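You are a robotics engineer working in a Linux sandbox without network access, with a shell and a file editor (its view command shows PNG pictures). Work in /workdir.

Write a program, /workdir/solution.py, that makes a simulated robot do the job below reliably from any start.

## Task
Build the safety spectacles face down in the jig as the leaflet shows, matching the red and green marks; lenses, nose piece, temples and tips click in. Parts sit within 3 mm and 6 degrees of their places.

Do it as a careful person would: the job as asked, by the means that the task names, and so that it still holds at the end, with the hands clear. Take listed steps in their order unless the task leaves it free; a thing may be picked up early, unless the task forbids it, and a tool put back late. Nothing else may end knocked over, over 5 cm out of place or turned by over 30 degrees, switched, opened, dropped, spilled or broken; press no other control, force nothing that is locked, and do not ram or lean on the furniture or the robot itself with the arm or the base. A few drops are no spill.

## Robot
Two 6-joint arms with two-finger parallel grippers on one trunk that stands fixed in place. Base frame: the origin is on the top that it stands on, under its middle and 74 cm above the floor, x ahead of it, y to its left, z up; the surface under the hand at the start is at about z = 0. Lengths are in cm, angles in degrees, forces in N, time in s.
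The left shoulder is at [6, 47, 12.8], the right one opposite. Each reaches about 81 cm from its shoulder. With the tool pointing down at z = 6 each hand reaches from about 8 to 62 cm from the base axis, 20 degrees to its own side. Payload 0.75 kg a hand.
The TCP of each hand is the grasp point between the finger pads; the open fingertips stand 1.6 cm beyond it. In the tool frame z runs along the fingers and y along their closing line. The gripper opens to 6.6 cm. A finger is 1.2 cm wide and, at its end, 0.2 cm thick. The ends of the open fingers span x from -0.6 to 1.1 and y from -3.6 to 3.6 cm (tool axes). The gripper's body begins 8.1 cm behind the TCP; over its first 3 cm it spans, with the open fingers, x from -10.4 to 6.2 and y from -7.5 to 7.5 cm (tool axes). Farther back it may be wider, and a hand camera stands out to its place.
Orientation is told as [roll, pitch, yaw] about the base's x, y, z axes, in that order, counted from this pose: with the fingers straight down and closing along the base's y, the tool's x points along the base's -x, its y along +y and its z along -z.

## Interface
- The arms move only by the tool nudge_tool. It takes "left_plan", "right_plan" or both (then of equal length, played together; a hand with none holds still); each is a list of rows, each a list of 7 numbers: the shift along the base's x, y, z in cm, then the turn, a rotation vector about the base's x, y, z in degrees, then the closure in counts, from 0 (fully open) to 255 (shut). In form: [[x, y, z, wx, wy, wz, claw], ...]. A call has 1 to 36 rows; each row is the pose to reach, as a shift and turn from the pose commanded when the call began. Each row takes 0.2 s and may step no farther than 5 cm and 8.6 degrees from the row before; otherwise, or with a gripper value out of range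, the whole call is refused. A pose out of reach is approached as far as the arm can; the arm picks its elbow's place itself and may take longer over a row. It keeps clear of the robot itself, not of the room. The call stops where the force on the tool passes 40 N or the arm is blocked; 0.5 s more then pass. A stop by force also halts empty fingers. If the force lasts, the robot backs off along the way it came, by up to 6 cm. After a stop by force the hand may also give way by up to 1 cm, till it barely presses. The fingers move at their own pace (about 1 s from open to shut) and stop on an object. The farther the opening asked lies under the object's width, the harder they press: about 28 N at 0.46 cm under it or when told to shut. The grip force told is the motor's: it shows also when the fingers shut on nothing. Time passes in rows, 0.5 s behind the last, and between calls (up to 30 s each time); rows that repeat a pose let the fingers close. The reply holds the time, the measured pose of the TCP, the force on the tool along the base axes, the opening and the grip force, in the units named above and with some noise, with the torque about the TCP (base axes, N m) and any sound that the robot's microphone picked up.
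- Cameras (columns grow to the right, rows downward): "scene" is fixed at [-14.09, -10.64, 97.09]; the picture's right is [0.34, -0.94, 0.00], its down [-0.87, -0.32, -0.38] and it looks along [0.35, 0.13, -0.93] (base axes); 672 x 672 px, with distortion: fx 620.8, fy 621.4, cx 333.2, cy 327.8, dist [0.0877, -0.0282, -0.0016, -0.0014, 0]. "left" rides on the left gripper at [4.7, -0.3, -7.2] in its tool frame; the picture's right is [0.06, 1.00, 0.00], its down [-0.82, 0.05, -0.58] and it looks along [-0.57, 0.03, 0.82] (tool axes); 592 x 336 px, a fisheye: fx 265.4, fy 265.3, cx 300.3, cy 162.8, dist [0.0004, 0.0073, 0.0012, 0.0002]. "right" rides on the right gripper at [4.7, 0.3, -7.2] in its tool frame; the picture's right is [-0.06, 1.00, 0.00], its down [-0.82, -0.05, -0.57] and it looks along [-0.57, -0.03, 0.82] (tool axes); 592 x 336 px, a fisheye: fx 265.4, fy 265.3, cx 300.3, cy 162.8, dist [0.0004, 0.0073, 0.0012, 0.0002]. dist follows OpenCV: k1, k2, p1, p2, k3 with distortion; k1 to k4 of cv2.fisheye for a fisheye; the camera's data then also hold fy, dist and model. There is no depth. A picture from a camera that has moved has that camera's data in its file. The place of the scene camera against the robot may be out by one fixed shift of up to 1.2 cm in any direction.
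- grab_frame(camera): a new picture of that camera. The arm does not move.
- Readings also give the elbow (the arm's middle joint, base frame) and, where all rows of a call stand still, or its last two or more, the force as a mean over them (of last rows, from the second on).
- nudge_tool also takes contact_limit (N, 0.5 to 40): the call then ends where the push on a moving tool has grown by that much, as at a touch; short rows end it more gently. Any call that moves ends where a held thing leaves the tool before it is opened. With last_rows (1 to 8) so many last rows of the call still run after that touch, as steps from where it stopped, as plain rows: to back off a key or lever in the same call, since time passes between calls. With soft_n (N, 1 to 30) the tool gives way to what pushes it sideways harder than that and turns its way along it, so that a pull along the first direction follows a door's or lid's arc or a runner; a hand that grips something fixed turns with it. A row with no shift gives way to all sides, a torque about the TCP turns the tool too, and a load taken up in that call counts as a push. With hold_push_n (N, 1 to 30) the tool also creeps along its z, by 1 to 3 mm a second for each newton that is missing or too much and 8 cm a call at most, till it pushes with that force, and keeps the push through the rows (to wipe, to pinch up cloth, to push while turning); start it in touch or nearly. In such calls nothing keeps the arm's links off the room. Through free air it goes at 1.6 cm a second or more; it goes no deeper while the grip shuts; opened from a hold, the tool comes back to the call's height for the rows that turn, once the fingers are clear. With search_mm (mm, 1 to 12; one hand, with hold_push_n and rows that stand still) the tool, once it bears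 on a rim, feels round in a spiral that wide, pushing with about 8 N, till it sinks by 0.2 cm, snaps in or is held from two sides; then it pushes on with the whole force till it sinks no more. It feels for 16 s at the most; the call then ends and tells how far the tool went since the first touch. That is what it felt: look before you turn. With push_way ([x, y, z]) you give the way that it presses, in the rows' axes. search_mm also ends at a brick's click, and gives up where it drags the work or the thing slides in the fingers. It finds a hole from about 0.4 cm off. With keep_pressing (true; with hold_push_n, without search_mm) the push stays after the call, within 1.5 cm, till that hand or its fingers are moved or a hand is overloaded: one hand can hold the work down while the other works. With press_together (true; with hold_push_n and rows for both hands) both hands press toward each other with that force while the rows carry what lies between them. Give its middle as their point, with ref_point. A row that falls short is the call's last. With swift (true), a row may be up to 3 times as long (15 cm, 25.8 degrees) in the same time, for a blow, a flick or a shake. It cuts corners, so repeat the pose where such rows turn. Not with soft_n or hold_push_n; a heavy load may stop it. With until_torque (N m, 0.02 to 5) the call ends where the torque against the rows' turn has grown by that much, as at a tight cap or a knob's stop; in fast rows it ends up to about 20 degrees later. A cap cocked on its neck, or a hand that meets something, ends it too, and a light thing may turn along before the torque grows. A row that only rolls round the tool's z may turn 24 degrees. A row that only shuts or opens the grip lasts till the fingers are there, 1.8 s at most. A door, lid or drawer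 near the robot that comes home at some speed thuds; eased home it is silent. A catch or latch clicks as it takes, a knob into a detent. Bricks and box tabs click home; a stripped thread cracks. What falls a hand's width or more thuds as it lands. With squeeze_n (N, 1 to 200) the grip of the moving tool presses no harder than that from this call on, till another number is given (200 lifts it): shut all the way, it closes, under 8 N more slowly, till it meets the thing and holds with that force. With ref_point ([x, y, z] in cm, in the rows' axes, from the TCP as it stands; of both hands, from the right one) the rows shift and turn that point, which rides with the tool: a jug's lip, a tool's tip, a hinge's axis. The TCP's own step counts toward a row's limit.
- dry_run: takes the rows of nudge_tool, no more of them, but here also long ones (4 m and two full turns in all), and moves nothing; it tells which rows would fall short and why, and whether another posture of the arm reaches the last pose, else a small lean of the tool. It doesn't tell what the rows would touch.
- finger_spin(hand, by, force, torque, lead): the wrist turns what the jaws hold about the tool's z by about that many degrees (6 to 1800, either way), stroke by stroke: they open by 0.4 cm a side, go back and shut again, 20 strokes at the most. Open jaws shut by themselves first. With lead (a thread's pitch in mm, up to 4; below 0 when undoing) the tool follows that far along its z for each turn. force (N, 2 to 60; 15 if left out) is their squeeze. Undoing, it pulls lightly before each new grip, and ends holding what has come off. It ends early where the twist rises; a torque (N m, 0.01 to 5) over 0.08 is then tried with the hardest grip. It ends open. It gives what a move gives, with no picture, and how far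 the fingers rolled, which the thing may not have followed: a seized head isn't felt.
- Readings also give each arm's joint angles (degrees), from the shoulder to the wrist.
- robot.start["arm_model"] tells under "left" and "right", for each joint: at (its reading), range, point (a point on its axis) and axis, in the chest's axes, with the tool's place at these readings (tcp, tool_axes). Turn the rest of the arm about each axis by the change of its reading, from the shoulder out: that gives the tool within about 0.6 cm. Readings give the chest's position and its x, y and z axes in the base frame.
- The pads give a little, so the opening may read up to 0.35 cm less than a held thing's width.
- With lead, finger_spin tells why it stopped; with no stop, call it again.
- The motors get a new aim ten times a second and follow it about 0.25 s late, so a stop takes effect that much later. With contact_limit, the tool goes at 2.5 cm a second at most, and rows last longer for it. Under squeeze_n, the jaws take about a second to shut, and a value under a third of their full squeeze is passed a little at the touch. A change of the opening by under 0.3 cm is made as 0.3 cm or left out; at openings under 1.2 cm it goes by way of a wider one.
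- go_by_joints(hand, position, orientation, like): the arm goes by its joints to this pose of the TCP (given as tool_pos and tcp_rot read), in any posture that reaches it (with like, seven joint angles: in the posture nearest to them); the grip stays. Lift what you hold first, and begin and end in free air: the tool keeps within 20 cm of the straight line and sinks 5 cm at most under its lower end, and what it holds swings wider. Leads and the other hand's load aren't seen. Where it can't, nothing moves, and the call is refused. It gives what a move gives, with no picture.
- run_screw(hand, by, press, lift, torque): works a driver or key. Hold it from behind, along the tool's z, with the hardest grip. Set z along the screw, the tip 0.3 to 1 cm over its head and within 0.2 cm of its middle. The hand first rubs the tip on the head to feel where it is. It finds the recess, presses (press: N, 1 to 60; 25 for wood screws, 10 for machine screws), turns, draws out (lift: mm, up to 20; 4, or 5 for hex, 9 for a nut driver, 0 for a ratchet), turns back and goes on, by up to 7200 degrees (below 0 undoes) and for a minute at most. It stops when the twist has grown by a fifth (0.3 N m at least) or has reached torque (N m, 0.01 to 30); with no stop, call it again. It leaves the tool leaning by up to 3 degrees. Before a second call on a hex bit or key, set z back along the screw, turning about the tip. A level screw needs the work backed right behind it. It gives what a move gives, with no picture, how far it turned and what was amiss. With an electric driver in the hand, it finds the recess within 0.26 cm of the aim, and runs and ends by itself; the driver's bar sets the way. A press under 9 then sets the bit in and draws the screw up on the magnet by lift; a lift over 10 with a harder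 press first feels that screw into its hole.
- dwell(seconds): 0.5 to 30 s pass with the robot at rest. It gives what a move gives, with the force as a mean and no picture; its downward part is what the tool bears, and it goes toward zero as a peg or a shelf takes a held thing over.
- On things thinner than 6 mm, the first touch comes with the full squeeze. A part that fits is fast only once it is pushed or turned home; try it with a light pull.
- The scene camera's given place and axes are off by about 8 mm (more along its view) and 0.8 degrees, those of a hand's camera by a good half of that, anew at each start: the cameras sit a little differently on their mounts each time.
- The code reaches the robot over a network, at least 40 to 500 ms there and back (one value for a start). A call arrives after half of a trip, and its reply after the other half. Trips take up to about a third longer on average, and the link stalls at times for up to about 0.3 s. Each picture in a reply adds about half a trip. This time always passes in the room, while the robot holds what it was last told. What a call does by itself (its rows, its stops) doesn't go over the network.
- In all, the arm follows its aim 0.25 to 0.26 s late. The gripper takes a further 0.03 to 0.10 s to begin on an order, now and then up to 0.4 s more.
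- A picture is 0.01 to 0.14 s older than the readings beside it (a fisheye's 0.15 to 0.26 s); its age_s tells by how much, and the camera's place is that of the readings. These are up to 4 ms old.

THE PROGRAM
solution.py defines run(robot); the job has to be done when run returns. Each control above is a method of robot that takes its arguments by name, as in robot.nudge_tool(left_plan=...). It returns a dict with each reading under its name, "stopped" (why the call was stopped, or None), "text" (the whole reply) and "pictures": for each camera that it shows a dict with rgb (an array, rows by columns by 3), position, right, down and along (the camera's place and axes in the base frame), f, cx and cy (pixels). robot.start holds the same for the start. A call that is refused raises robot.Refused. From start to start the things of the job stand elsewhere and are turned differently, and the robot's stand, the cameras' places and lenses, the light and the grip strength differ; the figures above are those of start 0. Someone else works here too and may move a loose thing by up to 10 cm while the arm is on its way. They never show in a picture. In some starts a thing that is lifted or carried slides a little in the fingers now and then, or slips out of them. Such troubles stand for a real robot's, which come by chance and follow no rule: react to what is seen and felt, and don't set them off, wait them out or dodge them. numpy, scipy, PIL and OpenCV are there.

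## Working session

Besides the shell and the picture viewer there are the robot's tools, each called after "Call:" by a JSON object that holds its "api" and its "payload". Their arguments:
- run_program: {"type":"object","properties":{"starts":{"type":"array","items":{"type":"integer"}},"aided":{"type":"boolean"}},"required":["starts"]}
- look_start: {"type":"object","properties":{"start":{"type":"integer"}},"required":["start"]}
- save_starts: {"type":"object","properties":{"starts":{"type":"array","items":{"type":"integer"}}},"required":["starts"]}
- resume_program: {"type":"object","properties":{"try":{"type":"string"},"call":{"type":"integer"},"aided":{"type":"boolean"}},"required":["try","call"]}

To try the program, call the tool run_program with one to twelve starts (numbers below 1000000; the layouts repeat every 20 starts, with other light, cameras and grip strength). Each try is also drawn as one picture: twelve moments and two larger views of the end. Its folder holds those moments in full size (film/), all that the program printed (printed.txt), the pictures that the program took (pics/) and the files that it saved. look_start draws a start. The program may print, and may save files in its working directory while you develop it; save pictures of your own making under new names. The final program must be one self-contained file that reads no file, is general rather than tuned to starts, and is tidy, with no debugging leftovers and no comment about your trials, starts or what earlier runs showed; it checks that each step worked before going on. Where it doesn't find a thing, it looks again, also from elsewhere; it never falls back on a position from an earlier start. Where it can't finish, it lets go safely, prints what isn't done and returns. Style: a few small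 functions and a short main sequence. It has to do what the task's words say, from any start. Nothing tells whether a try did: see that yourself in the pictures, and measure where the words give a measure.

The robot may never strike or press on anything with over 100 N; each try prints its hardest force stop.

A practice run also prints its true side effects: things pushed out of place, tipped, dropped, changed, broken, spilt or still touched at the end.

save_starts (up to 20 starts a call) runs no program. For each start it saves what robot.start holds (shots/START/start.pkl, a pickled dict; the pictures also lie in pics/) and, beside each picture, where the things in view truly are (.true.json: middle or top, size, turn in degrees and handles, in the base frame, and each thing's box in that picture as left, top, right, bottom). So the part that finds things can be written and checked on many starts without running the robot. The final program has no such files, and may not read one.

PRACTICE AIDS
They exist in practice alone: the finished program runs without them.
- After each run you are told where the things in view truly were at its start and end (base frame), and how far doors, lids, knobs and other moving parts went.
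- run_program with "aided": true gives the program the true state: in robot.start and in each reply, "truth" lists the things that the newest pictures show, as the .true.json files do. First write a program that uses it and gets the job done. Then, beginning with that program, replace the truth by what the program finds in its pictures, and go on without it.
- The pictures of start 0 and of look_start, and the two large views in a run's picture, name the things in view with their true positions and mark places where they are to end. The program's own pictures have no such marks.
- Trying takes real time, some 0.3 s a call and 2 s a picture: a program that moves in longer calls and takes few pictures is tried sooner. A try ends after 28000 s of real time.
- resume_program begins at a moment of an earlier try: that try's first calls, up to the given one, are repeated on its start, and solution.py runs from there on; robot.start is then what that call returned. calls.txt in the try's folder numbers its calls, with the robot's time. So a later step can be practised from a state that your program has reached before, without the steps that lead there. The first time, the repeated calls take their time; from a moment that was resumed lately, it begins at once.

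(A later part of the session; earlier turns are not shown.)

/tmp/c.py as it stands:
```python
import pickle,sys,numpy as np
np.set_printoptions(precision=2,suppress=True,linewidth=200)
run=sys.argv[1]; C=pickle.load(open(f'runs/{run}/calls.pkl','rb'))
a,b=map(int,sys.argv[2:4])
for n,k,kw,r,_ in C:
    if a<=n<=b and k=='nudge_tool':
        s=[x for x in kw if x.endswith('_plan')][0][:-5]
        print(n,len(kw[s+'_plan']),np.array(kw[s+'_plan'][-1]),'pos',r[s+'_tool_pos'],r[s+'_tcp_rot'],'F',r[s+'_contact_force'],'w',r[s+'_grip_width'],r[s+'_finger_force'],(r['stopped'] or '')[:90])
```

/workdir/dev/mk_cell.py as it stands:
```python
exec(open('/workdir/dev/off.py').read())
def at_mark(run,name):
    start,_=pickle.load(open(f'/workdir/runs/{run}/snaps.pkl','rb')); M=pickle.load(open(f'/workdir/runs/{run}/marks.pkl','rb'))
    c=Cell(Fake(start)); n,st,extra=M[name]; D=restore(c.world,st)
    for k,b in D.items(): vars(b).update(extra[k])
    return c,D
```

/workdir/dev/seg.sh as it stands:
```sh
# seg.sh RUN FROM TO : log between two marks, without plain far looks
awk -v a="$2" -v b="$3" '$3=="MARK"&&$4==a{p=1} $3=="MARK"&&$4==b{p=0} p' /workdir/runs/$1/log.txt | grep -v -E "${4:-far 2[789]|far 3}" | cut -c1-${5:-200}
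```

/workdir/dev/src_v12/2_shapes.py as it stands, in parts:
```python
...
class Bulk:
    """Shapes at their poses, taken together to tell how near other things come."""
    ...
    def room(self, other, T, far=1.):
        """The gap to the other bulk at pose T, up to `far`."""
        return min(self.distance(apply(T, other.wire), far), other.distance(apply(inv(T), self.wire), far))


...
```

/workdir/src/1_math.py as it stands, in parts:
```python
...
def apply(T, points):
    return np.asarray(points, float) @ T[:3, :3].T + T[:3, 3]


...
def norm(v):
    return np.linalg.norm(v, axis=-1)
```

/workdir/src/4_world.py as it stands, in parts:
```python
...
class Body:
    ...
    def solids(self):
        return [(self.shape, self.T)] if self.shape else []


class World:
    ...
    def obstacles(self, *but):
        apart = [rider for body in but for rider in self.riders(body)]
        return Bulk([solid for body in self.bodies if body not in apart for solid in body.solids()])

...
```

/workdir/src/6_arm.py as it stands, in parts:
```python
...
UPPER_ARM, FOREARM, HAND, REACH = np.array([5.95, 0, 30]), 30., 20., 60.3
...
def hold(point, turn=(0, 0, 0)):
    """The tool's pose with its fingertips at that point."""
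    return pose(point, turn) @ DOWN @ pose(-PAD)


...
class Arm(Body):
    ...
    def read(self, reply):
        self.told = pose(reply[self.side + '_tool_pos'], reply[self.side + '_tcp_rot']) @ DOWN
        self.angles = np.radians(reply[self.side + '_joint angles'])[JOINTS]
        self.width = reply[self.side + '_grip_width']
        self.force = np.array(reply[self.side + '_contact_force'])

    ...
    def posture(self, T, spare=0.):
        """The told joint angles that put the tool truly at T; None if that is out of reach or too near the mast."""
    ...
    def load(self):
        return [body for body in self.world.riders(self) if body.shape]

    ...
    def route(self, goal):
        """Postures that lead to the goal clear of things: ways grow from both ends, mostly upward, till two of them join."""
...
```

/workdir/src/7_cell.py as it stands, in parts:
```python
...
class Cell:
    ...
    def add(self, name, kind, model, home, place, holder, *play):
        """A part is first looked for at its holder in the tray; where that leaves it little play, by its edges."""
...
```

Call:
{"api": "run_program", "payload": {"starts": [153,150,146,147], "aided": true}}

```text
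start 153: the program crashed; ended at 895 s after 518 calls; force stops 0; side effects: none; picture: runs/045_start153/film.png
truly, at the start (base frame, cm): frame front middle [22.5, 22.0, 3.0], turned -90.0 degrees; side shield middle [22.1, -20.5, 3.2], turned -90.0 degrees; side shield middle [22.1, -25.5, 3.2], turned -90.0 degrees; red-dot lens middle [32.0, 27.0, 2.8], turned -90.0 degrees; red-band temple middle [31.0, -20.5, 6.2], turned -90.0 degrees; ear tip middle [29.9, -30.5, 4.0], turned -90.0 degrees; green-dot lens middle [31.7, 18.6, 2.6], turned -95.0 degrees; green-band temple middle [31.0, -25.5, 6.2], turned -90.0 degrees; ear tip middle [29.9, -35.5, 4.0], turned -90.0 degrees; nose piece middle [2.8, -10.6, 0.8], turned -126.0 degrees; leaflet middle [54.0, -8.5, 13.3], turned -96.0 degrees; steel test ball middle [44.0, 24.0, 1.2], turned -90.0 degrees
truly, at the end (base frame, cm): frame front middle [26.0, -3.0, 3.6], turned -90.0 degrees; side shield middle [22.1, -20.5, 3.2], turned -90.0 degrees; side shield middle [22.1, -25.5, 3.2], turned -90.0 degrees; red-dot lens middle [26.0, 0.7, 3.5], turned -90.0 degrees; red-band temple middle [31.0, -20.5, 6.2], turned -90.0 degrees; ear tip middle [29.9, -30.5, 4.0], turned -90.0 degrees; green-dot lens middle [25.9, -6.8, 3.5], turned -90.0 degrees; green-band temple middle [26.9, -10.3, 8.9], turned -90.0 degrees; ear tip middle [29.9, -35.5, 4.0], turned -90.0 degrees; nose piece middle [26.0, -3.0, 4.0], turned -90.0 degrees; leaflet middle [54.0, -8.5, 13.3], turned -96.0 degrees; steel test ball middle [44.0, 24.0, 1.2], turned -90.0 degrees
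nose piece: it slipped out of the fingers
  69   120 END fra True [ 0.03  0.01 -0.   -0.    0.    0.01] (err [-0.33  0.03 -0.12] tilt 0 yaw -90.0 z 3.6) frame [ 0.03  0.01 -0.   -0.    0.    0.01] (err [-0.33  0.03 -0.12] tilt 0 yaw -90.0 z 3.6)
 162   276    !! snap None
 167   280 END redlen True [-0.01  0.01 -0.    0.16  0.21  0.07] (err [-0.01 -0.04  0.08] tilt 0 yaw -90.0 z 3.5) frame [ 0.02  0.03  0.02  0.01 -0.07 -0.27] (err [-0.32 -0.02 -0.09] tilt 0 yaw -90.0 z 3.6)
 252   430    !! snap None
 257   433 END grelen True [-0.01  0.02 -0.01  0.21  0.06  0.22] (err [ 0.01 -0.03  0.07] tilt 0 yaw -90.0 z 3.5) frame [ 0.05  0.03  0.03  0.02  0.01 -0.27] (err [-0.29 -0.02 -0.06] tilt 0 yaw -90.0 z 3.6)
 317   553 STAGED POP nose piece -0.41818850769326676
 338   576   push_again nospie [ 0.04 -0.15 -0.41  0.56  0.07  0.13] (err [23.16  6.94  2.84] tilt 14 yaw -125.0 z 0.8)
 341   578 TROUBLE nose piece it slipped out of the fingers
 341   578 END nospie False [ 0.05 -0.08  0.25  0.56  0.06  0.02] (err [23.17  7.02  3.49] tilt 14 yaw -125.0 z 0.8) frame [ 0.05 -0.    0.03  0.04  0.03 -0.12] (err [-0.3  -0.06 -0.06] tilt 0 yaw -90.0 z 3.6)
 436   781    !! snap None
 443   787 END nospie True [ 0.02  0.01  0.01 -0.13  0.3   0.02] (err [0.05 0.01 0.06] tilt 0 yaw -90.0 z 4.0) frame [-0.04 -0.04  0.03  0.03  0.11 -0.04] (err [-0.34 -0.05 -0.04] tilt 0 yaw -90.0 z 3.6)
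 499   876 STAGED POP green temple 0.15624704967003877
 511   888    !! snap None
 512   889   push_again gretem [ 0.11  0.04  0.1   0.07 -0.2  -0.04] (err [0.24 0.02 0.03] tilt 1 yaw -90.0 z 9.0)
 518   894 END gretem True [-0.03 -0.02 -0.01 -0.07  0.75 -0.15] (err [0.15 0.08 0.03] tilt 0 yaw -90.0 z 8.9) frame [-0.02 -0.05  0.05  0.01  0.06 -0.4 ] (err [-0.32 -0.05 -0.04] tilt 0 yaw -90.0 z 3.6)
Traceback (most recent call last):
  File "solution.py", line 1849, in run
    raise RuntimeError('staged test only')
RuntimeError: staged test only

start 150: the program crashed; ended at 195 s after 93 calls; force stops 0; side effects: none; picture: runs/045_start150/film.png
truly, at the start (base frame, cm): frame front middle [27.5, 27.0, 3.0], turned -90.0 degrees; side shield middle [27.1, -15.5, 3.2], turned -90.0 degrees; side shield middle [27.1, -20.5, 3.2], turned -90.0 degrees; red-dot lens middle [36.6, 31.9, 2.8], turned -99.0 degrees; red-band temple middle [36.0, -15.5, 6.2], turned -90.0 degrees; ear tip middle [34.9, -25.5, 4.0], turned -90.0 degrees; green-dot lens middle [37.5, 25.1, 2.3], turned -89.0 degrees; green-band temple middle [36.0, -20.5, 6.2], turned -90.0 degrees; ear tip middle [34.9, -30.5, 4.0], turned -90.0 degrees; nose piece middle [40.7, -29.8, 0.8], turned -166.0 degrees; steel test ball middle [49.0, 29.0, 1.2], turned -90.0 degrees; leaflet middle [59.5, 3.3, 13.3], turned -93.0 degrees
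truly, at the end (base frame, cm): frame front middle [31.0, 2.0, 3.6], turned -91.0 degrees; side shield middle [27.1, -15.5, 3.2], turned -90.0 degrees; side shield middle [27.1, -20.5, 3.2], turned -90.0 degrees; red-dot lens middle [36.6, 31.9, 2.8], turned -99.0 degrees; red-band temple middle [36.0, -15.5, 6.2], turned -90.0 degrees; ear tip middle [34.9, -25.5, 4.0], turned -90.0 degrees; green-dot lens middle [37.5, 25.1, 2.3], turned -89.0 degrees; green-band temple middle [36.0, -20.5, 6.2], turned -90.0 degrees; ear tip middle [34.9, -30.5, 4.0], turned -90.0 degrees; nose piece middle [40.7, -29.8, 0.8], turned -166.0 degrees; steel test ball middle [49.0, 29.0, 1.2], turned -90.0 degrees
   0.    0.64] (err [0.62 0.17 0.09] tilt 0 yaw -99.0 z 2.8) frame [ 0.03 -0.05  0.    0.    0.   -0.64] (err [-0.17 -0.2  -0.09] tilt 0 yaw -91.0 z 3.6)
  86   134   examine TROUBLE no clear way for the right hand
  86   134 TROUBLE red lens no clear way for the right hand
  86   134 END redlen False [ 5.64 26.43 -0.7   0.    0.    0.64] (err [0.62 0.17 0.09] tilt 0 yaw -99.0 z 2.8) frame [ 0.03 -0.05  0.    0.    0.   -0.64] (err [-0.17 -0.2  -0.09] tilt 0 yaw -91.0 z 3.6)
  86   134   examine TROUBLE no clear way for the right hand
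  86   134 TROUBLE red lens no clear way for the right hand
  86   134 END redlen False [ 5.64 26.43 -0.7   0.    0.    0.64] (err [0.62 0.17 0.09] tilt 0 yaw -99.0 z 2.8) frame [ 0.03 -0.05  0.    0.    0.   -0.64] (err [-0.17 -0.2  -0.09] tilt 0 yaw -91.0 z 3.6)
  86   134   examine TROUBLE no clear way for the right hand
  86   134 TROUBLE green lens no clear way for the right hand
  86   134 END grelen False [ 5.75 23.84 -0.7   0.    0.    0.64] (err [-0.36 -3.13  0.59] tilt 17 yaw -89.0 z 2.3) frame [ 0.03 -0.05  0.    0.    0.   -0.64] (err [-0.17 -0.2  -0.09] tilt 0 yaw -91.0 z 3.6)
  86   134   examine TROUBLE no clear way for the right hand
  86   134 TROUBLE green lens no clear way for the right hand
  86   134 END grelen False [ 5.75 23.84 -0.7   0.    0.    0.64] (err [-0.36 -3.13  0.59] tilt 17 yaw -89.0 z 2.3) frame [ 0.03 -0.05  0.    0.    0.   -0.64] (err [-0.17 -0.2  -0.09] tilt 0 yaw -91.0 z 3.6)
  86   134   examine TROUBLE no clear way for the right hand
  86   134 TROUBLE green lens no clear way for the right hand
  86   134 END grelen False [ 5.75 23.84 -0.7   0.    0.    0.64] (err [-0.36 -3.13  0.59] tilt 17 yaw -89.0 z 2.3) frame [ 0.03 -0.05  0.    0.    0.   -0.64] (err [-0.17 -0.2  -0.09] tilt 0 yaw -91.0 z 3.6)
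  86   134   examine TROUBLE no clear way for the right hand
  86   134 TROUBLE green lens no clear way for the right hand
  86   134 END grelen False [ 5.75 23.84 -0.7   0.    0.    0.64] (err [-0.36 -3.13  0.59] tilt 17 yaw -89.0 z 2.3) frame [ 0.03 -0.05  0.    0.    0.   -0.64] (err [-0.17 -0.2  -0.09] tilt 0 yaw -91.0 z 3.6)
Traceback (most recent call last):
  File "solution.py", line 1849, in run
    raise RuntimeError('staged test only')
RuntimeError: staged test only

start 146: the program crashed; ended at 943 s after 486 calls; force stops 0; side effects: none; picture: runs/045_start146/film.png
truly, at the start (base frame, cm): frame front middle [17.5, 17.0, 3.0], turned -90.0 degrees; side shield middle [17.1, -25.5, 3.2], turned -90.0 degrees; side shield middle [17.1, -30.5, 3.2], turned -90.0 degrees; red-dot lens middle [26.6, 22.4, 2.8], turned -88.0 degrees; red-band temple middle [26.0, -25.5, 6.2], turned -90.0 degrees; ear tip middle [24.9, -35.5, 4.0], turned -90.0 degrees; green-dot lens middle [26.8, 13.4, 2.7], turned -93.0 degrees; green-band temple middle [26.0, -30.5, 6.2], turned -90.0 degrees; ear tip middle [24.9, -40.5, 4.0], turned -90.0 degrees; nose piece middle [14.0, -19.9, 1.1], turned 115.0 degrees; steel test ball middle [39.0, 19.0, 1.2], turned -90.0 degrees; leaflet middle [48.0, -11.7, 13.3], turned -94.0 degrees
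truly, at the end (base frame, cm): frame front middle [21.0, -8.0, 3.6], turned -89.0 degrees; side shield middle [17.1, -25.5, 3.2], turned -90.0 degrees; side shield middle [17.1, -30.5, 3.2], turned -90.0 degrees; red-dot lens middle [20.9, -4.3, 3.5], turned -89.0 degrees; red-band temple middle [26.0, -25.5, 6.2], turned -90.0 degrees; ear tip middle [24.9, -35.5, 4.0], turned -90.0 degrees; green-dot lens middle [21.0, -11.8, 3.5], turned -90.0 degrees; green-band temple middle [22.1, -15.2, 8.9], turned -89.0 degrees; ear tip middle [24.9, -40.5, 4.0], turned -90.0 degrees; nose piece middle [21.0, -8.0, 4.0], turned -89.0 degrees; leaflet middle [48.0, -11.7, 13.3], turned -94.0 degrees; steel test ball middle [39.0, 19.0, 1.2], turned -90.0 degrees
  65   129 END fra True [-0.    0.    0.    0.    0.    0.26] (err [ 0.12  0.34 -0.07] tilt 0 yaw -90.0 z 3.6) frame [-0.    0.    0.    0.    0.    0.26] (err [ 0.12  0.34 -0.07] tilt 0 yaw -90.0 z 3.6)
 152   305    !! snap None
 157   310 END redlen True [-0.01  0.01 -0.01 -0.04  0.14 -0.09] (err [ 0.01 -0.04  0.07] tilt 0 yaw -90.0 z 3.5) frame [-0.01  0.04  0.03  0.03 -0.04  0.15] (err [ 0.2   0.28 -0.08] tilt 0 yaw -90.0 z 3.6)
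 236   485    !! snap None
 241   490 END grelen True [-0.01  0.02 -0.02  0.17  0.08  0.03] (err [-0.03 -0.04  0.07] tilt 0 yaw -90.0 z 3.5) frame [0.02 0.07 0.05 0.05 0.1  0.02] (err [ 0.41  0.23 -0.01] tilt 0 yaw -90.0 z 3.6)
 297   629 END nospie False [-12.83 -20.92  -3.1   12.52  -0.28  19.03] (err [ 0.13 -0.12  0.12] tilt 14 yaw -68.0 z 0.8) frame [0.03 0.07 0.05 0.05 0.11 0.11] (err [0.33 0.27 0.01] tilt 0 yaw -90.0 z 3.6)
 387   778 STAGED POP nose piece 0.19850150339894856
 408   805    !! snap None
 409   806   push_again nospie [ 0.05  0.1   0.06  0.28 -0.11 -0.19] (err [-0.03  0.1   0.  ] tilt 1 yaw -89.0 z 4.1)
 415   812 END nospie True [-0.01 -0.    0.02  0.01  0.21 -0.35] (err [0.01 0.   0.06] tilt 0 yaw -89.0 z 4.0) frame [-0.03  0.02  0.04  0.03  0.06  0.61] (err [0.24 0.27 0.02] tilt 0 yaw -89.0 z 3.6)
 468   921 STAGED POP green temple 0.1298772982551107
 479   935    !! snap None
 480   936   push_again gretem [ 0.06 -0.04  0.05  0.54 -0.26  0.05] (err [-0.07 -0.1   0.08] tilt 0 yaw -89.0 z 8.9)
 486   941 END gretem True [-0.02 -0.01 -0.01  0.01  0.53 -0.06] (err [-0.09 -0.02  0.03] tilt 0 yaw -89.0 z 8.9) frame [-0.03 -0.02  0.05  0.01  0.05  0.45] (err [0.23 0.23 0.02] tilt 0 yaw -89.0 z 3.6)
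Traceback (most recent call last):
  File "solution.py", line 1849, in run
    raise RuntimeError('staged test only')
RuntimeError: staged test only

start 147: the program crashed; ended at 686 s after 409 calls; force stops 0; side effects: none; picture: runs/045_start147/film.png
truly, at the start (base frame, cm): frame front middle [27.5, 32.0, 3.0], turned -90.0 degrees; side shield middle [27.1, -10.5, 3.2], turned -90.0 degrees; side shield middle [27.1, -15.5, 3.2], turned -90.0 degrees; red-dot lens middle [37.0, 37.0, 2.8], turned -90.0 degrees; red-band temple middle [36.0, -10.5, 6.2], turned -90.0 degrees; ear tip middle [34.9, -20.5, 4.0], turned -90.0 degrees; green-dot lens middle [36.3, 28.3, 2.7], turned -94.0 degrees; green-band temple middle [36.0, -15.5, 6.2], turned -90.0 degrees; ear tip middle [34.9, -25.5, 4.0], turned -90.0 degrees; nose piece middle [36.7, 1.9, 1.0], turned -170.0 degrees; leaflet middle [54.8, -3.0, 13.3], turned -75.0 degrees; steel test ball middle [49.0, 34.0, 1.2], turned -90.0 degrees
truly, at the end (base frame, cm): frame front middle [31.0, 7.0, 3.6], turned -90.0 degrees; side shield middle [27.1, -10.5, 3.2], turned -90.0 degrees; side shield middle [27.1, -15.5, 3.2], turned -90.0 degrees; red-dot lens middle [31.0, 10.8, 3.5], turned -90.0 degrees; red-band temple middle [36.0, -10.5, 6.2], turned -90.0 degrees; ear tip middle [34.9, -20.5, 4.0], turned -90.0 degrees; green-dot lens middle [30.9, 3.3, 3.5], turned -90.0 degrees; green-band temple middle [36.0, -15.5, 6.2], turned -90.0 degrees; ear tip middle [34.9, -25.5, 4.0], turned -90.0 degrees; nose piece middle [31.0, 7.0, 4.0], turned -91.0 degrees; leaflet middle [54.8, -3.0, 13.3], turned -75.0 degrees; steel test ball middle [49.0, 34.0, 1.2], turned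 -90.0 degrees
  82   126 END fra True [ 0.   -0.01 -0.    0.    0.   -0.19] (err [ 0.06  0.17 -0.09] tilt 0 yaw -90.0 z 3.6) frame [ 0.   -0.01 -0.    0.    0.   -0.19] (err [ 0.06  0.17 -0.09] tilt 0 yaw -90.0 z 3.6)
 170   275    !! snap None
 175   279 END redlen True [-0.01  0.02 -0.01 -0.    0.16 -0.29] (err [-0.01  0.07  0.08] tilt 0 yaw -90.0 z 3.5) frame [-0.03  0.01  0.03 -0.04  0.06 -0.24] (err [ 0.1   0.07 -0.06] tilt 0 yaw -90.0 z 3.6)
 261   414    !! snap None
 266   418 END grelen True [-0.01  0.02 -0.01  0.11 -0.02  0.48] (err [-0.02 -0.03  0.07] tilt 0 yaw -90.0 z 3.5) frame [-0.04  0.06  0.03 -0.01  0.08 -0.44] (err [ 0.18  0.22 -0.03] tilt 0 yaw -90.0 z 3.6)
 317   541 END nospie False [-13.18   9.32  -2.93   3.42  -0.61   9.27] (err [0.28 0.19 0.31] tilt 14 yaw -76.0 z 0.8) frame [-0.06  0.04  0.04  0.    0.06 -0.17] (err [ 0.07  0.16 -0.04] tilt 0 yaw -90.0 z 3.6)
 380   657 STAGED POP nose piece 0.17150758373629577
 402   680    !! snap None
 403   681   push_again nospie [-0.05 -0.01  0.46 -1.58 -0.6  -0.1 ] (err [-0.03 -0.    0.39] tilt 0 yaw -90.0 z 4.5)
 409   685 END nospie True [ 0.01  0.01  0.02 -0.03  0.35 -0.11] (err [0.04 0.01 0.07] tilt 0 yaw -91.0 z 4.0) frame [-0.03  0.05  0.04 -0.01  0.03 -0.32] (err [-0.    0.16 -0.05] tilt 0 yaw -90.0 z 3.6)
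Traceback (most recent call last):
  File "solution.py", line 1849, in run
    raise RuntimeError('staged test only')
RuntimeError: staged test only
```

```bash
cd /workdir && cat src/*.py > solution.py
```

```text
(no output)
```

```bash
cd /workdir && grep -n -m1 -B22 -A3 'no clear way' runs/045_start150/log.txt | cut -c1-210; echo ------; sh dev/seg.sh 045_start153 nospie0 nospie1 'xxxx' 200 | head -60
```

```text
12-  17    49    look 8 l 0.4s ben:0.96 fra:0.94  |fra moved [ 0.05 -0.02 -0.08 -0.    0.19  0.  ]
13-  26    57    go True 9 [-0.07  0.04 -0.07  0.18 -0.07  0.11] [-4.  2. -1.]
14-  32    63    look 9 l 0.6s ben:0.90 fra:0.88  |fra moved [-0.01  0.01  0.12 -0.13  0.43  0.26]
15-  32    63   take fra [-3.15 25.1   2.91  0.27  0.36  0.54] (err [-0.02 -0.06 -0.07] tilt 0 yaw -90.0 z 6.5) inhand [-0.02 -0.01  0.05 -0.46  0.23  0.15] grip left direct w1.26 open 2.7 [  0.9  -0.    0.2   
16-  39    98   face r True far 17 az 161 el 23
17-  42    99    look 10 l 0.5s ben:1.00 fra:0.90 greshi:0.51 redshi:0.51  |fra moved [-0.    0.   -0.    0.04  0.19 -0.01]
18-  43    99    look 11 r 0.7s ben:0.90 fra:0.89  |fra moved [ 0.08 -0.22  0.2   0.39 -0.46 -0.1 ]
19-  54   110     sink 10 off [ 0.06 -0.1   0.01] F [ 3. -4.  0.] lead [0.1  0.2  0.73]
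20-  61   115     sink 6 off [ 0.02 -0.05 -0.01] F [ 1. -1.  2.] lead [ 0.05  0.28 -0.5 ]
21-  62   115    look 12 l 0.4s ben:1.00 fra:0.86  |fra moved [ 0.   -0.   -0.    0.02  0.07 -0.03]
22-  63   115    look 13 r 0.5s ben:0.85 fra:0.88  |fra moved [ 0.01 -0.    0.    0.06 -0.26  0.02]
23-  71   123     sink 8 off [-0.08  0.06 -0.15] F [-2.  3.  0.] lead [ 0.36  0.21 -0.17]
24-  71   123   hover fra [-0.08  0.06  0.7  -0.45 -0.57 -0.3 ] (err [-0.17 -0.18  0.01] tilt 1 yaw -90.0 z 4.2)
25-  77   128     sink 6 off [ 0.06 -0.07  0.24] F [-0.  1.  3.] lead [-0.07  0.1  -0.26]
26-  77   128   lay l w1.25 fra [ 0.06 -0.07  0.24 -0.55 -0.66 -0.41] (err [-0.14 -0.21 -0.05] tilt 1 yaw -91.0 z 3.8)
27-  79   128    look 14 l 0.4s ben:1.00 fra:0.89  |fra moved [-0.    0.   -0.   -0.1   0.09  0.03]
28-  80   128    look 15 r 0.5s ben:0.83 fra:0.92  |fra moved [ 0.02  0.01  0.01  0.11  0.01 -0.03]
29-  85   134    look 16 l 0.4s ben:1.00 fra:0.99  |fra moved [ 0.03 -0.05  0.05  0.29  0.48 -0.52]
30-  86   134    look 17 r 0.4s ben:0.85 fra:0.94  |fra moved [ 0.01 -0.01 -0.02  0.01  0.19  0.04]
31-  86   134   leave fra [ 0.03 -0.05  0.03  0.28  0.64 -0.63] (err [-0.17 -0.2  -0.06] tilt 0 yaw -91.0 z 3.6)
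32-  86   134 END fra True [ 0.03 -0.05  0.    0.    0.   -0.64] (err [-0.17 -0.2  -0.09] tilt 0 yaw -91.0 z 3.6) frame [ 0.03 -0.05  0.    0.    0.   -0.64] (err [-0.17 -0.2  -0.09] tilt 0 yaw -91.0 z 3.6)
33-  86   134 MARK redlen0
34:  86   134   examine TROUBLE no clear way for the right hand
35-  86   134 TROUBLE red lens no clear way for the right hand
36-  86   134 END redlen False [ 5.64 26.43 -0.7   0.    0.    0.64] (err [0.62 0.17 0.09] tilt 0 yaw -99.0 z 2.8) frame [ 0.03 -0.05  0.    0.    0.   -0.64] (err [-0.17 -0.2  -0.09] tilt 0 yaw -91.0 z 3.6)
37-  86   134   recover redlen [ 5.64 26.43 -0.7   0.    0.    0.64] (err [0.62 0.17 0.09] tilt 0 yaw -99.0 z 2.8)
------
 257   433 MARK nospie0
 262   447    look 78 s 0.1s ben:0.91 
 265   461   face r True far 16 az -23 el 53
 266   461    look 79 r 0.0s  
 268   470   face r True far 15 az -79 el 39
 269   470    look 80 r 0.3s ben:0.95 fra:0.92 
 271   482   face r True far 16 az -139 el 53
 272   482    look 81 r 0.5s ben:0.97 
 272   482   recognise (array([  3.35, -11.38,   0.7 ,  -1.49, -15.65, -36.09]), '0.92') nospie [ -3.86 -30.07  -2.19  -0.02  -0.01   0.27] (err [ 19.42 -22.48   1.05] tilt 14 yaw -126.0 z 0.8)
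 272   482    look 82 r 0.2s nospie:0.98 
 272   482    look 83 r 0.0s nospie:0.94 
 272   482    look 84 r 0.0s nospie:0.94 
 272   482    look 85 r 0.2s nospie:0.60 
 272   482    look 86 r 0.0s nospie:0.55 
 272   482    look 87 r 0.0s nospie:0.60 
 272   482    look 88 r 0.2s nospie:0.32 
 272   482    look 89 r 0.0s nospie:0.55 
 272   482    look 90 r 0.0s nospie:0.51 
 272   482   examine True nospie [-23.28  -8.35  -2.88  -0.27 -12.81 -35.63] (err [ 0.07 -0.21  0.16] tilt 14 yaw -126.0 z 0.8) [  2.79 -10.5    0.39]
 278   506    look 91 r 0.3s nospie:0.96  |nospie moved [ 0.1   0.02  0.06  0.36 -0.85 -0.08]
 280   507    look 92 r 0.1s nospie:0.87  |nospie moved [ 0.02 -0.01  0.02 -0.09 -0.02  0.05]
 284   511    go True 4 [-0.03 -0.01 -0.03 -0.17  0.   -0.13] [ 0. -0. -3.]
 290   518    look 93 r 0.5s nospie:0.47  |nospie moved [-0.12 -0.02  0.08  0.09  0.43  0.18] |fra moved [-0.05  0.01  0.04 -0.01 -0.05 -0.01]
 290   518   take nospie [-23.33  -8.14  -1.11   0.24 -12.91 -35.64] (err [ 0.13 -0.2   0.13] tilt 13 yaw -126.0 z 2.6) inhand [-0.11 -0.02 -0.11 -0.02  0.04  0.17] grip right direct w1.52 open 2.9 [ 
 298   529    go False 4 [-22.42   7.99   7.94   6.36  10.8   36.31] [ 1. -1. -3.]
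 301   541   face l True far 17 az 120 el 37
 311   550    go False 10 [-22.51   7.81   7.48   6.57  10.52  36.28] [ 1.  1. -1.]
 312   550    look 94 r 0.1s nospie:0.75  |nospie moved [-0.01 -0.04 -0.   -0.14  0.09  0.37] |fra moved [-0.02 -0.02  0.    0.02 -0.02 -0.01]
 313   550    look 95 l 0.6s ben:0.83 fra:0.90 greshi:0.22 redshi:0.21  |nospie moved [ 0.07 -0.08 -0.09  0.07  0.02  0.05] |fra moved [ 0.01 -0.12 -0.06  0.07  0.    0.18]
 314   552     sink 0 off [-23.43  -7.78  -2.43] F [-0.  2. -1.] lead [261.64  83.26  38.46]
 315   553     sink 0 off [-23.43  -7.78  -1.82] F [-1.  1. -0.] lead [285.43  90.98  38.28]
 316   553    look 96 r 0.6s nospie:0.71  |nospie moved [-0.   -0.   -0.   -0.2  -0.05  0.13] |fra moved [-0. -0. -0. -0.  0.  0.]
 317   553    look 97 l 0.5s ben:0.83 fra:0.91 greshi:0.18 redshi:0.11  |nospie moved [ 0.   -0.   -0.01 -0.01 -0.02  0.01] |fra moved [ 0.   -0.01 -0.   -0.02  0.    0.03]
 317   553     sink 0 off [-23.44  -7.77  -1.17] F [-1.  1. -0.] lead [285.43  90.98  38.28]
 317   553   hover nospie [-23.47  -7.73  -0.42   0.2  -12.44 -35.35] (err [ 0.   -0.26  0.14] tilt 12 yaw -126.0 z 3.3)
 317   553     sink 0 off [-23.44  -7.77  -0.57] F [-1.  1. -0.] lead [0. 0. 0.]
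 317   553     sink 0 off [-23.44  -7.77  -0.57] F [-1.  1. -0.] lead [0. 0. 0.]
 317   553 STAGED POP nose piece -0.41818850769326676
 329   566    go False 10 [-23.13   7.61   4.65   6.78  10.39  36.57] [ 0.  3. -0.]
 337   575     sink 7 off [ 0.    0.01 -0.01] F [-0.  0.  1.] lead [-0.   -0.34 -0.76]
 338   576   push_again nospie [ 0.04 -0.15 -0.41  0.56  0.07  0.13] (err [23.16  6.94  2.84] tilt 14 yaw -125.0 z 0.8)
 341   578 TROUBLE nose piece it slipped out of the fingers
 341   578 END nospie False [ 0.05 -0.08  0.25  0.56  0.06  0.02] (err [23.17  7.02  3.49] tilt 14 yaw -125.0 z 0.8) frame [ 0.05 -0.    0.03  0.04  0.03 -0.12] (err [-0.3  -0.06 -0.06] tilt 0 yaw -90
 347   585    look 98 r 0.0s   |fra moved [-0.  0. -0.  0.  0.  0.] |nospie moved [ 0. -0.  0.  0.  0.  0.]
 354   618   face r True far 15 az -60 el 41
 355   618    look 99 r 1.4s ben:0.98 fra:0.91 nospie:0.10  |fra moved [-0.04  0.13  0.01  0.09  0.21 -0.18] |nospie moved [-0.04  0.12  0.01  0.08  0.21 -0.18]
 358   628   face r True far 15 az 0 el 83
 359   628    look 100 r 1.1s ben:0.98 fra:0.97 nospie:0.27  |fra moved [ 0.17 -0.01  0.11  0.06 -0.08  0.09] |nospie moved [ 0.18 -0.01  0.12  0.06 -0.07  0.08]
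 359   628   leave nospie [ 0.   -0.01  0.   -0.    0.   -0.01] (err [23.12  7.09  3.25] tilt 14 yaw -125.0 z 0.8)
 359   628   recover nospie [ 0.   -0.01  0.   -0.    0.   -0.01] (err [23.12  7.09  3.25] tilt 14 yaw -125.0 z 0.8)
```

```bash
cd /workdir && python /tmp/c.py 045_start147 378 409 | cut -c1-170; cat /tmp/t8.py
```

```text
378 1 [ -0.02   0.03  -0.11   0.     0.     0.   255.  ] pos [31.97, 7.07, 5.8] [-1.5, -8.3, 1.5] F [-1.0, 2.1, 1.8] w 1.51 31.5 
379 1 [ -0.06   0.09  -0.12   0.     0.     0.   255.  ] pos [31.99, 7.07, 5.75] [-1.5, -8.3, 1.5] F [0.0, 0.1, 2.2] w 1.54 31.8 
380 1 [ -0.07   0.09  -0.07   0.     0.     0.   255.  ] pos [31.97, 7.1, 5.68] [-1.6, -8.4, 1.4] F [0.2, -2.0, 8.1] w 1.54 31.7 
381 1 [  0.3   -0.37   0.19   0.     0.     0.   255.  ] pos [31.98, 7.09, 5.69] [-1.4, -8.3, 1.4] F [-3.6, 8.6, 2.2] w 1.54 32.2 
382 4 [  0.   0.   0.   0.   0.   0. 142.] pos [32.02, 7.12, 5.68] [-1.4, -8.5, 1.4] F [1.0, -2.5, 0.2] w 2.92 0.0 
383 1 [  0.11   0.07   0.13   1.06  -0.78  -1.13 142.  ] pos [32.16, 7.08, 5.78] [-0.6, -9.0, 0.5] F [-2.3, 5.7, -0.9] w 2.92 0.0 
384 1 [ -0.14  -0.09   1.17  -1.64  -0.36   0.38 142.  ] pos [32.19, 6.96, 5.78] [-0.8, -9.1, 0.5] F [2.9, -4.3, -1.0] w 2.92 0.0 
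385 1 [ -0.06   0.35   0.     0.42   0.31   0.2  142.  ] pos [31.93, 7.23, 5.45] [-0.4, -8.6, 0.5] F [2.9, -6.6, -1.1] w 2.92 0.0 
386 1 [  0.32  -0.16   0.52  -0.32  -0.72  -0.06 142.  ] pos [31.99, 7.22, 5.64] [-0.3, -8.7, 0.4] F [-0.5, 1.0, -2.6] w 2.92 0.1 
387 1 [  0.04  -0.    -0.    -0.34  -0.18   0.16 142.  ] pos [32.16, 7.2, 5.8] [-0.5, -9.2, 0.9] F [1.1, -2.2, -1.8] w 2.92 0.1 
388 1 [ -0.14   0.    -0.06  -0.06   0.44  -0.34 142.  ] pos [32.14, 7.17, 5.83] [-0.6, -9.1, 0.8] F [3.1, -4.0, -1.3] w 2.92 0.1 
389 1 [ -0.12   0.09  -0.06   0.24   0.33  -0.23 142.  ] pos [32.01, 7.09, 5.83] [-0.8, -8.6, 0.3] F [1.5, -4.1, -0.4] w 2.92 0.0 
390 1 [ -0.01   0.    -0.03   0.15  -0.39   0.09 142.  ] pos [32.06, 7.12, 5.85] [-0.7, -8.7, 0.3] F [2.1, -3.1, -1.8] w 2.92 0.1 
391 4 [  0.   0.   0.   0.   0.   0. 255.] pos [32.1, 7.16, 5.91] [-0.7, -9.0, 0.6] F [1.9, -3.3, 0.4] w 1.54 7.6 
392 4 [  0.   0.   0.   0.   0.   0. 255.] pos [32.07, 7.16, 5.93] [-0.7, -9.0, 0.6] F [2.4, -3.3, 0.0] w 1.49 32.2 
393 1 [  0.    -0.    -0.25   0.     0.     0.   255.  ] pos [32.08, 7.08, 5.91] [-0.9, -9.1, 0.6] F [3.3, -5.2, 0.1] w 1.49 32.0 
394 1 [ -0.01   0.04  -0.25   0.     0.     0.   255.  ] pos [32.07, 7.08, 5.86] [-1.2, -9.2, 0.6] F [2.9, -5.4, 3.5] w 1.49 31.7 
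395 1 [ -0.     0.05  -0.25   0.     0.     0.   255.  ] pos [32.07, 7.1, 5.86] [-1.4, -9.3, 0.5] F [2.1, -5.4, 4.6] w 1.49 31.6 
396 1 [ -0.     0.04  -0.25   0.     0.     0.   255.  ] pos [32.06, 7.13, 5.87] [-1.7, -9.4, 0.5] F [1.6, -4.6, 7.2] w 1.49 32.2 
397 1 [ -0.     0.04  -0.25   0.     0.     0.   255.  ] pos [32.08, 7.12, 5.87] [-1.9, -9.6, 0.5] F [1.9, -3.9, 6.1] w 1.49 31.7 
398 1 [ -0.01   0.04  -0.25   0.     0.     0.   255.  ] pos [32.08, 7.13, 5.86] [-2.1, -9.7, 0.6] F [0.6, -3.4, 10.2] w 1.49 32.0 
399 1 [ -0.01   0.04  -0.25   0.     0.     0.   255.  ] pos [32.09, 7.12, 5.84] [-2.3, -9.8, 0.6] F [0.5, -1.6, 11.0] w 1.49 31.7 
400 1 [ -0.02   0.05  -0.25   0.     0.     0.   255.  ] pos [32.09, 7.14, 5.83] [-2.6, -10.0, 0.7] F [0.3, -1.6, 12.7] w 1.49 32.2 
401 1 [ -0.02   0.05  -0.25   0.     0.     0.   255.  ] pos [32.08, 7.14, 5.82] [-2.8, -10.1, 0.6] F [-1.4, -0.4, 15.2] w 1.49 32.1 
402 1 [ -0.02   0.05  -0.25   0.     0.     0.   255.  ] pos [32.1, 7.15, 5.74] [-3.1, -10.2, 0.6] F [-1.3, -1.9, 13.8] w 1.49 32.3 
403 1 [  0.1   -0.32   1.74   0.     0.     0.   255.  ] pos [32.0, 7.21, 6.19] [-2.3, -9.6, 0.8] F [-1.8, 1.6, -1.8] w 1.49 32.2 
404 4 [  0.   0.   0.   0.   0.   0. 142.] pos [31.99, 7.24, 6.22] [-2.2, -9.6, 0.8] F [-1.0, 1.4, 0.5] w 2.89 0.0 
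405 1 [ -0.2   -0.14   1.61  -0.91  -0.19   0.04 142.  ] pos [31.88, 7.42, 6.56] [-1.2, -9.1, 0.8] F [0.2, 0.7, -2.7] w 2.89 0.0 
406 1 [ -0.13  -0.13   1.78  -0.81  -0.41  -0.13 142.  ] pos [31.81, 7.2, 8.06] [-1.7, -9.3, 0.6] F [0.6, 0.7, -1.8] w 2.89 0.2 
407 2 [ -0.23  -0.02   2.41  -0.59  -0.3   -0.04 142.  ] pos [31.64, 7.08, 10.5] [-2.1, -9.7, 0.8] F [0.7, 0.0, -2.7] w 2.89 0.0 
exec(open('/workdir/dev/mk_cell.py').read())
import time
for run,mk in (('039_start122','redtem0'),('037_start106','redtip1'),('037_start106','redtip3'),('037_start106','greshi0'),('037_start101','gretip0')):
  c,D=at_mark(run,mk); h=c.hands[1]; out=[]
  for seed in range(4):
    c.world.random=np.random.default_rng(seed); t=time.time()
    try: r=h.route(hold((27,-44,24),(0,0,20))); out.append('%d %.1fs'%(len(r),time.time()-t))
    except Trouble as e: out.append('FAIL %.1fs'%(time.time()-t))
  print(run,mk,out)
```

```bash
cd /workdir && export OMP_NUM_THREADS=1 OPENBLAS_NUM_THREADS=1 && python - <<'EOF'
import pickle,numpy as np
np.set_printoptions(precision=2,suppress=True,linewidth=200)
C=pickle.load(open('/workdir/runs/045_start153/calls.pkl','rb'))
for n,k,kw,r,_ in C:
    if 286<=n<=304 or 341<=n<=346:
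        if k!='nudge_tool': continue
        s='left' if 'left_plan' in kw else 'right'; p=np.array(kw[s+'_plan'])
        print(n,s[0],len(p),p[-1,:6],r[s+'_tool_pos'],r[s+'_tcp_rot'],r[s+'_joint angles'],r['stopped'],{k:v for k,v in r.items() if not k.startswith(('left','right','chest','time','stopped')) and v})
EOF
cat > /tmp/t10.py <<'EOF'
exec(open('/workdir/dev/mk_cell.py').read())
c,D=at_mark('045_start150','redlen0'); h=c.hands[1]; w=c.world
ob,bulk=w.obstacles(h),h.bulk(h.width)
print('angles',np.degrees(h.angles),'offs',np.degrees(h.offsets.angles),'T',h.T[:3,3],'room',ob.room(bulk,h.T,2.5))
for b in w.bodies:
    if b is not h and b.solids():
        r=Bulk(b.solids()).room(bulk,h.T,6)
        if r<6: print(b.name,round(r,2))
wr=apply(h.T,(0,0,-HAND)); print('wrist',wr,'posture',h.posture(h.T),h.posture(h.T,.2), 'left',c.hands[0].T[:3,3],apply(c.hands[0].T,(0,0,-HAND)))
print(ob.room(bulk,hold((27,-44,24),(0,0,20)),2.5))
EOF
python /tmp/t10.py; sed -n '/^def stand_shape/,/^def /p' src/2_shapes.py
```

```text
286 r 4 [0. 0. 0. 0. 0. 0.] [3.2, -10.87, 2.88] [0.7, 3.1, 141.0] [95.4, 13.8, 0.0, 112.3, -2.2, 56.6, -44.4] None {}
287 r 1 [-0.1   0.12  0.92  0.08  0.27  0.11] [3.18, -10.79, 3.58] [0.6, 3.0, 141.0] [95.4, 13.1, 0.0, 111.8, -2.1, 57.7, -44.4] None {}
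288 r 1 [ 0.01 -0.05  1.42 -0.11  0.06  0.02] [3.15, -10.83, 4.55] [0.5, 2.8, 140.9] [95.4, 11.9, 0.0, 111.3, -1.9, 59.1, -44.5] None {}
289 r 1 [ 0.08 -0.04  1.84 -0.34 -0.18  0.17] [3.17, -10.77, 4.6] [0.5, 2.8, 140.9] [95.4, 11.9, 0.0, 111.2, -1.9, 59.2, -44.5] None {}
291 r 24 [ 1.93 -3.88 24.58  6.4  -3.6   0.05] [3.15, -10.76, 4.82] [0.5, 2.8, 140.9] [95.4, 11.7, 0.0, 110.9, -1.9, 59.7, -44.5] None {}
292 r 24 [ 7.32  1.46  7.1  -1.98  3.56 21.05] [3.14, -10.73, 4.85] [0.5, 2.8, 140.9] [95.4, 11.7, 0.0, 110.9, -1.9, 59.7, -44.5] None {}
293 r 24 [13.16  6.6  -9.99  2.92  5.36 21.64] [3.12, -10.69, 4.89] [0.5, 2.7, 140.9] [95.4, 11.7, 0.0, 110.8, -1.9, 59.7, -44.5] None {}
294 r 10 [  1.34   3.47 -17.29  -6.28   4.44  -5.9 ] [3.12, -10.68, 4.92] [0.4, 2.7, 140.9] [95.4, 11.7, 0.0, 110.8, -1.9, 59.8, -44.5] None {}
295 r 13 [23.76  7.92  4.25  3.6  12.49 35.46] [3.13, -10.66, 4.94] [0.4, 2.7, 140.9] [95.4, 11.7, 0.0, 110.8, -1.9, 59.8, -44.5] None {}
296 r 13 [23.76  7.8   4.03  3.65 12.5  35.48] [3.13, -10.64, 4.96] [0.4, 2.7, 140.9] [95.4, 11.7, 0.0, 110.7, -1.9, 59.8, -44.5] None {}
297 r 13 [23.75  7.78  4.01  3.65 12.51 35.48] [3.12, -10.63, 4.98] [0.4, 2.6, 140.9] [95.4, 11.6, 0.0, 110.7, -1.9, 59.8, -44.5] None {}
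298 r 13 [23.76  7.77  3.99  3.62 12.41 35.48] [3.11, -10.6, 5.0] [0.3, 2.6, 140.9] [95.4, 11.6, 0.0, 110.7, -1.9, 59.8, -44.5] None {}
299 l 24 [  6.89 -23.48  -7.24  -6.92 -16.8  -22.62] [34.28, 21.13, 18.56] [5.7, -20.1, -45.1] [45.5, -7.3, 0.0, 109.1, -6.8, 58.4, 3.9] None {}
300 l 17 [-11.35 -19.08  -6.46 -12.69  -4.3  -19.9 ] [23.16, 2.11, 12.15] [1.7, -33.2, -63.1] [71.7, 8.2, 0.0, 107.0, -11.9, 32.7, 17.2] None {}
301 l 4 [0. 0. 0. 0. 0. 0.] [23.12, 1.98, 12.13] [1.8, -33.2, -63.4] [71.8, 8.4, 0.0, 106.9, -11.9, 32.7, 17.1] None {}
302 r 13 [23.78  7.68  3.77  3.52 12.45 35.49] [3.11, -10.49, 5.2] [0.2, 2.4, 140.9] [95.4, 11.4, 0.0, 110.5, -1.9, 59.9, -44.5] None {}
303 r 13 [23.78  7.57  3.57  3.35 12.3  35.5 ] [3.11, -10.49, 5.21] [0.1, 2.4, 140.9] [95.4, 11.4, 0.0, 110.5, -1.9, 59.9, -44.5] None {}
304 r 13 [23.78  7.57  3.56  3.26 12.33 35.51] [3.11, -10.48, 5.22] [0.1, 2.4, 140.9] [95.4, 11.4, 0.0, 110.5, -1.9, 59.9, -44.5] None {}
341 r 2 [ 0.01 -0.09  2.82 -0.    0.01  0.11] [3.14, -10.62, 5.36] [-0.3, 1.8, 140.9] [95.3, 10.6, 0.0, 111.3, -1.8, 59.1, -44.7] None {}
342 r 4 [0. 0. 0. 0. 0. 0.] [3.15, -10.61, 5.41] [-0.4, 1.7, 140.9] [95.3, 10.6, 0.0, 111.3, -1.8, 59.1, -44.7] None {}
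343 r 4 [0. 0. 0. 0. 0. 0.] [3.13, -10.54, 5.48] [-0.5, 1.6, 140.9] [95.3, 10.5, 0.0, 111.2, -1.8, 59.1, -44.7] None {}
344 r 1 [-0.07  0.08  0.95  0.26  0.02  0.07] [3.13, -10.53, 5.5] [-0.5, 1.6, 140.9] [95.3, 10.5, 0.0, 111.2, -1.8, 59.1, -44.7] None {}
345 r 1 [-0.07 -0.01  1.98  0.    0.    0.03] [3.13, -10.51, 5.53] [-0.5, 1.6, 140.9] [95.3, 10.5, 0.0, 111.1, -1.8, 59.1, -44.7] None {}
346 r 2 [-0.1  -0.03  3.95 -0.    0.    0.  ] [3.13, -10.5, 5.56] [-0.6, 1.6, 140.9] [95.3, 10.5, 0.0, 111.1, -1.8, 59.1, -44.7] None {}
angles [ 86.3  49.3  51.7 -42.1  92.4 108.5] offs [-0.45  0.16 -0.18 -1.44  2.21 -0.73] T [23.26  3.8   8.31] room 1.852730151340161
left hand 1.85
stand 4.17
bench 3.48
frame 3.7
wrist [ 9.94  9.11 22.26] posture [ 1.51  0.87  0.88 -0.73  1.62  1.89] [ 1.51  0.87  0.88 -0.73  1.62  1.89] left [31.99  1.99  8.87] [31.72  5.53 28.55]
2.5
def stand_shape():
    """The robot's mast and the feet of its arms."""
    solids = [disc(5.5, (0, 3), (0, 0)), disc(3.5, (0, 60), (0, 0))]
    for y in (-47, 47):
        solids += [disc(11.5, (0, 2), (6, y)), disc(7, (0, 16), (6, y))]
    return Shape([('finger', solid, 0) for solid in solids])


def frame_shape():
```

```bash
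cd /workdir && export OMP_NUM_THREADS=1 OPENBLAS_NUM_THREADS=1 && python /tmp/c.py 045_start153 347 353 | cut -c1-150; cat > /tmp/t11.py <<'EOF'
exec(open('/workdir/dev/mk_cell.py').read())
import time,glob
c,D=at_mark('045_start150','redlen0'); l,h=c.hands; w=c.world
for seed in range(3):
    w.random=np.random.default_rng(seed); t=time.time()
    try: print('left',len(l.route(hold((27,44,24),(0,0,-20)))),end=' ')
    except Trouble as e: print('left FAIL',end=' ')
    T=l.T; l.T=hold((27,44,24),(0,0,-20))
    try: print('right',len(h.route(hold((27,-44,24),(0,0,20)))),'%.1fs'%(time.time()-t))
    except Trouble as e: print('right FAIL')
    l.T=T
out=[]
for d in sorted(glob.glob('/workdir/runs/03[4-7]_*')+glob.glob('/workdir/runs/04[15]_*')):
    try: C=pickle.load(open(d+'/calls.pkl','rb'))
    except Exception: continue
    last=None
    for n,k,kw,r,_ in C:
        if k!='nudge_tool': continue
        s='left' if 'left_plan' in kw else 'right'; p=np.array(kw[s+'_plan'])
        if last and len(p)>5 and not r['stopped']:
            out.append((norm(np.subtract(r[s+'_tool_pos'],last[s+'_tool_pos'])-p[-1,:3]),d[-12:],n,s,np.round(r[s+'_tool_pos'])))
        last=r
out.sort(key=lambda o:-o[0]); print(len(out),np.percentile([o[0] for o in out],(50,90,99,99.5)))
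seen=set()
for o in out:
    if o[0]>2.2 and o[1] not in seen: seen.add(o[1]); print('%.1f'%o[0],*o[1:],sum(x[1]==o[1] and x[0]>2.2 for x in out))
EOF
python /tmp/t11.py | head -40
```

```text
348 24 [12.02 26.85  8.52 16.88  8.79 27.06  0.  ] pos [35.32, 28.14, 20.15] [5.7, -14.5, -38.0] F [4.3, -3.1, 0.5] w 6.55 0.0 
349 17 [-6.97 15.17  4.92  2.72 12.82 15.11  0.  ] pos [28.55, 43.46, 25.5] [1.7, -2.2, -22.3] F [3.4, -0.4, 1.6] w 6.55 0.1 
350 24 [ -3.72  -6.52  26.63   5.21  11.49   3.2  142.  ] pos [-0.61, -16.2, 32.25] [2.4, -10.5, 143.5] F [-0.4, -0.2, -3.1] w 2.91 0.0 
351 24 [ 17.3    8.03   3.15   8.4   11.99 -25.92 142.  ] pos [16.68, -8.61, 36.18] [5.6, -25.3, 116.2] F [-0.9, -3.3, -3.1] w 2.91 0.1 
352 24 [ 13.67   3.78 -15.28   7.67   3.03  -7.79 142.  ] pos [30.46, -4.9, 21.13] [5.2, -33.9, 108.6] F [0.0, 1.3, 2.8] w 2.91 0.1 
353 10 [ -1.22  -1.02 -11.38  -1.06  -3.83   5.36 142.  ] pos [29.27, -5.92, 9.84] [1.0, -31.6, 116.3] F [0.6, 0.6, 1.4] w 2.91 0.1 
left 65 right 71 2.2s
left 65 right 71 2.6s
left 49 right 71 3.4s
8112 [0.51 1.15 2.06 2.41]
25.4 045_start153 295 right [  3. -11.   5.] 31
17.1 /036_start86 550 right [ 24. -27.  32.] 1
6.9 041_start133 276 right [  3. -11.  14.] 3
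3.0 /036_start96 270 right [35. -0.  7.] 2
2.6 045_start146 184 left [ 22. -12.   7.] 1
2.6 /036_start87 711 right [33. 13. 10.] 2
2.5 041_start142 922 left [25. -4. 18.] 1
2.5 045_start147 303 right [19. 15.  7.] 1
2.4 /035_start60 164 left [32. 23. 15.] 1
2.4 041_start135 398 left [36. -8.  7.] 1
2.4 /036_start81 160 left [37. 29. 15.] 2
2.4 037_start100 686 right [29. 10. 27.] 1
2.4 /037_start95 669 right [43. -8.  8.] 1
2.3 041_start138 1428 right [28. -0. 22.] 3
2.3 /035_start64 643 left [22. -4. 11.] 1
2.3 037_start119 273 left [41. 21. 23.] 1
2.2 /035_start79 260 left [41. 19. 23.] 1
2.2 041_start124 605 left [22. -4.  8.] 1
2.2 /036_start83 270 left [38. 25. 23.] 1
```

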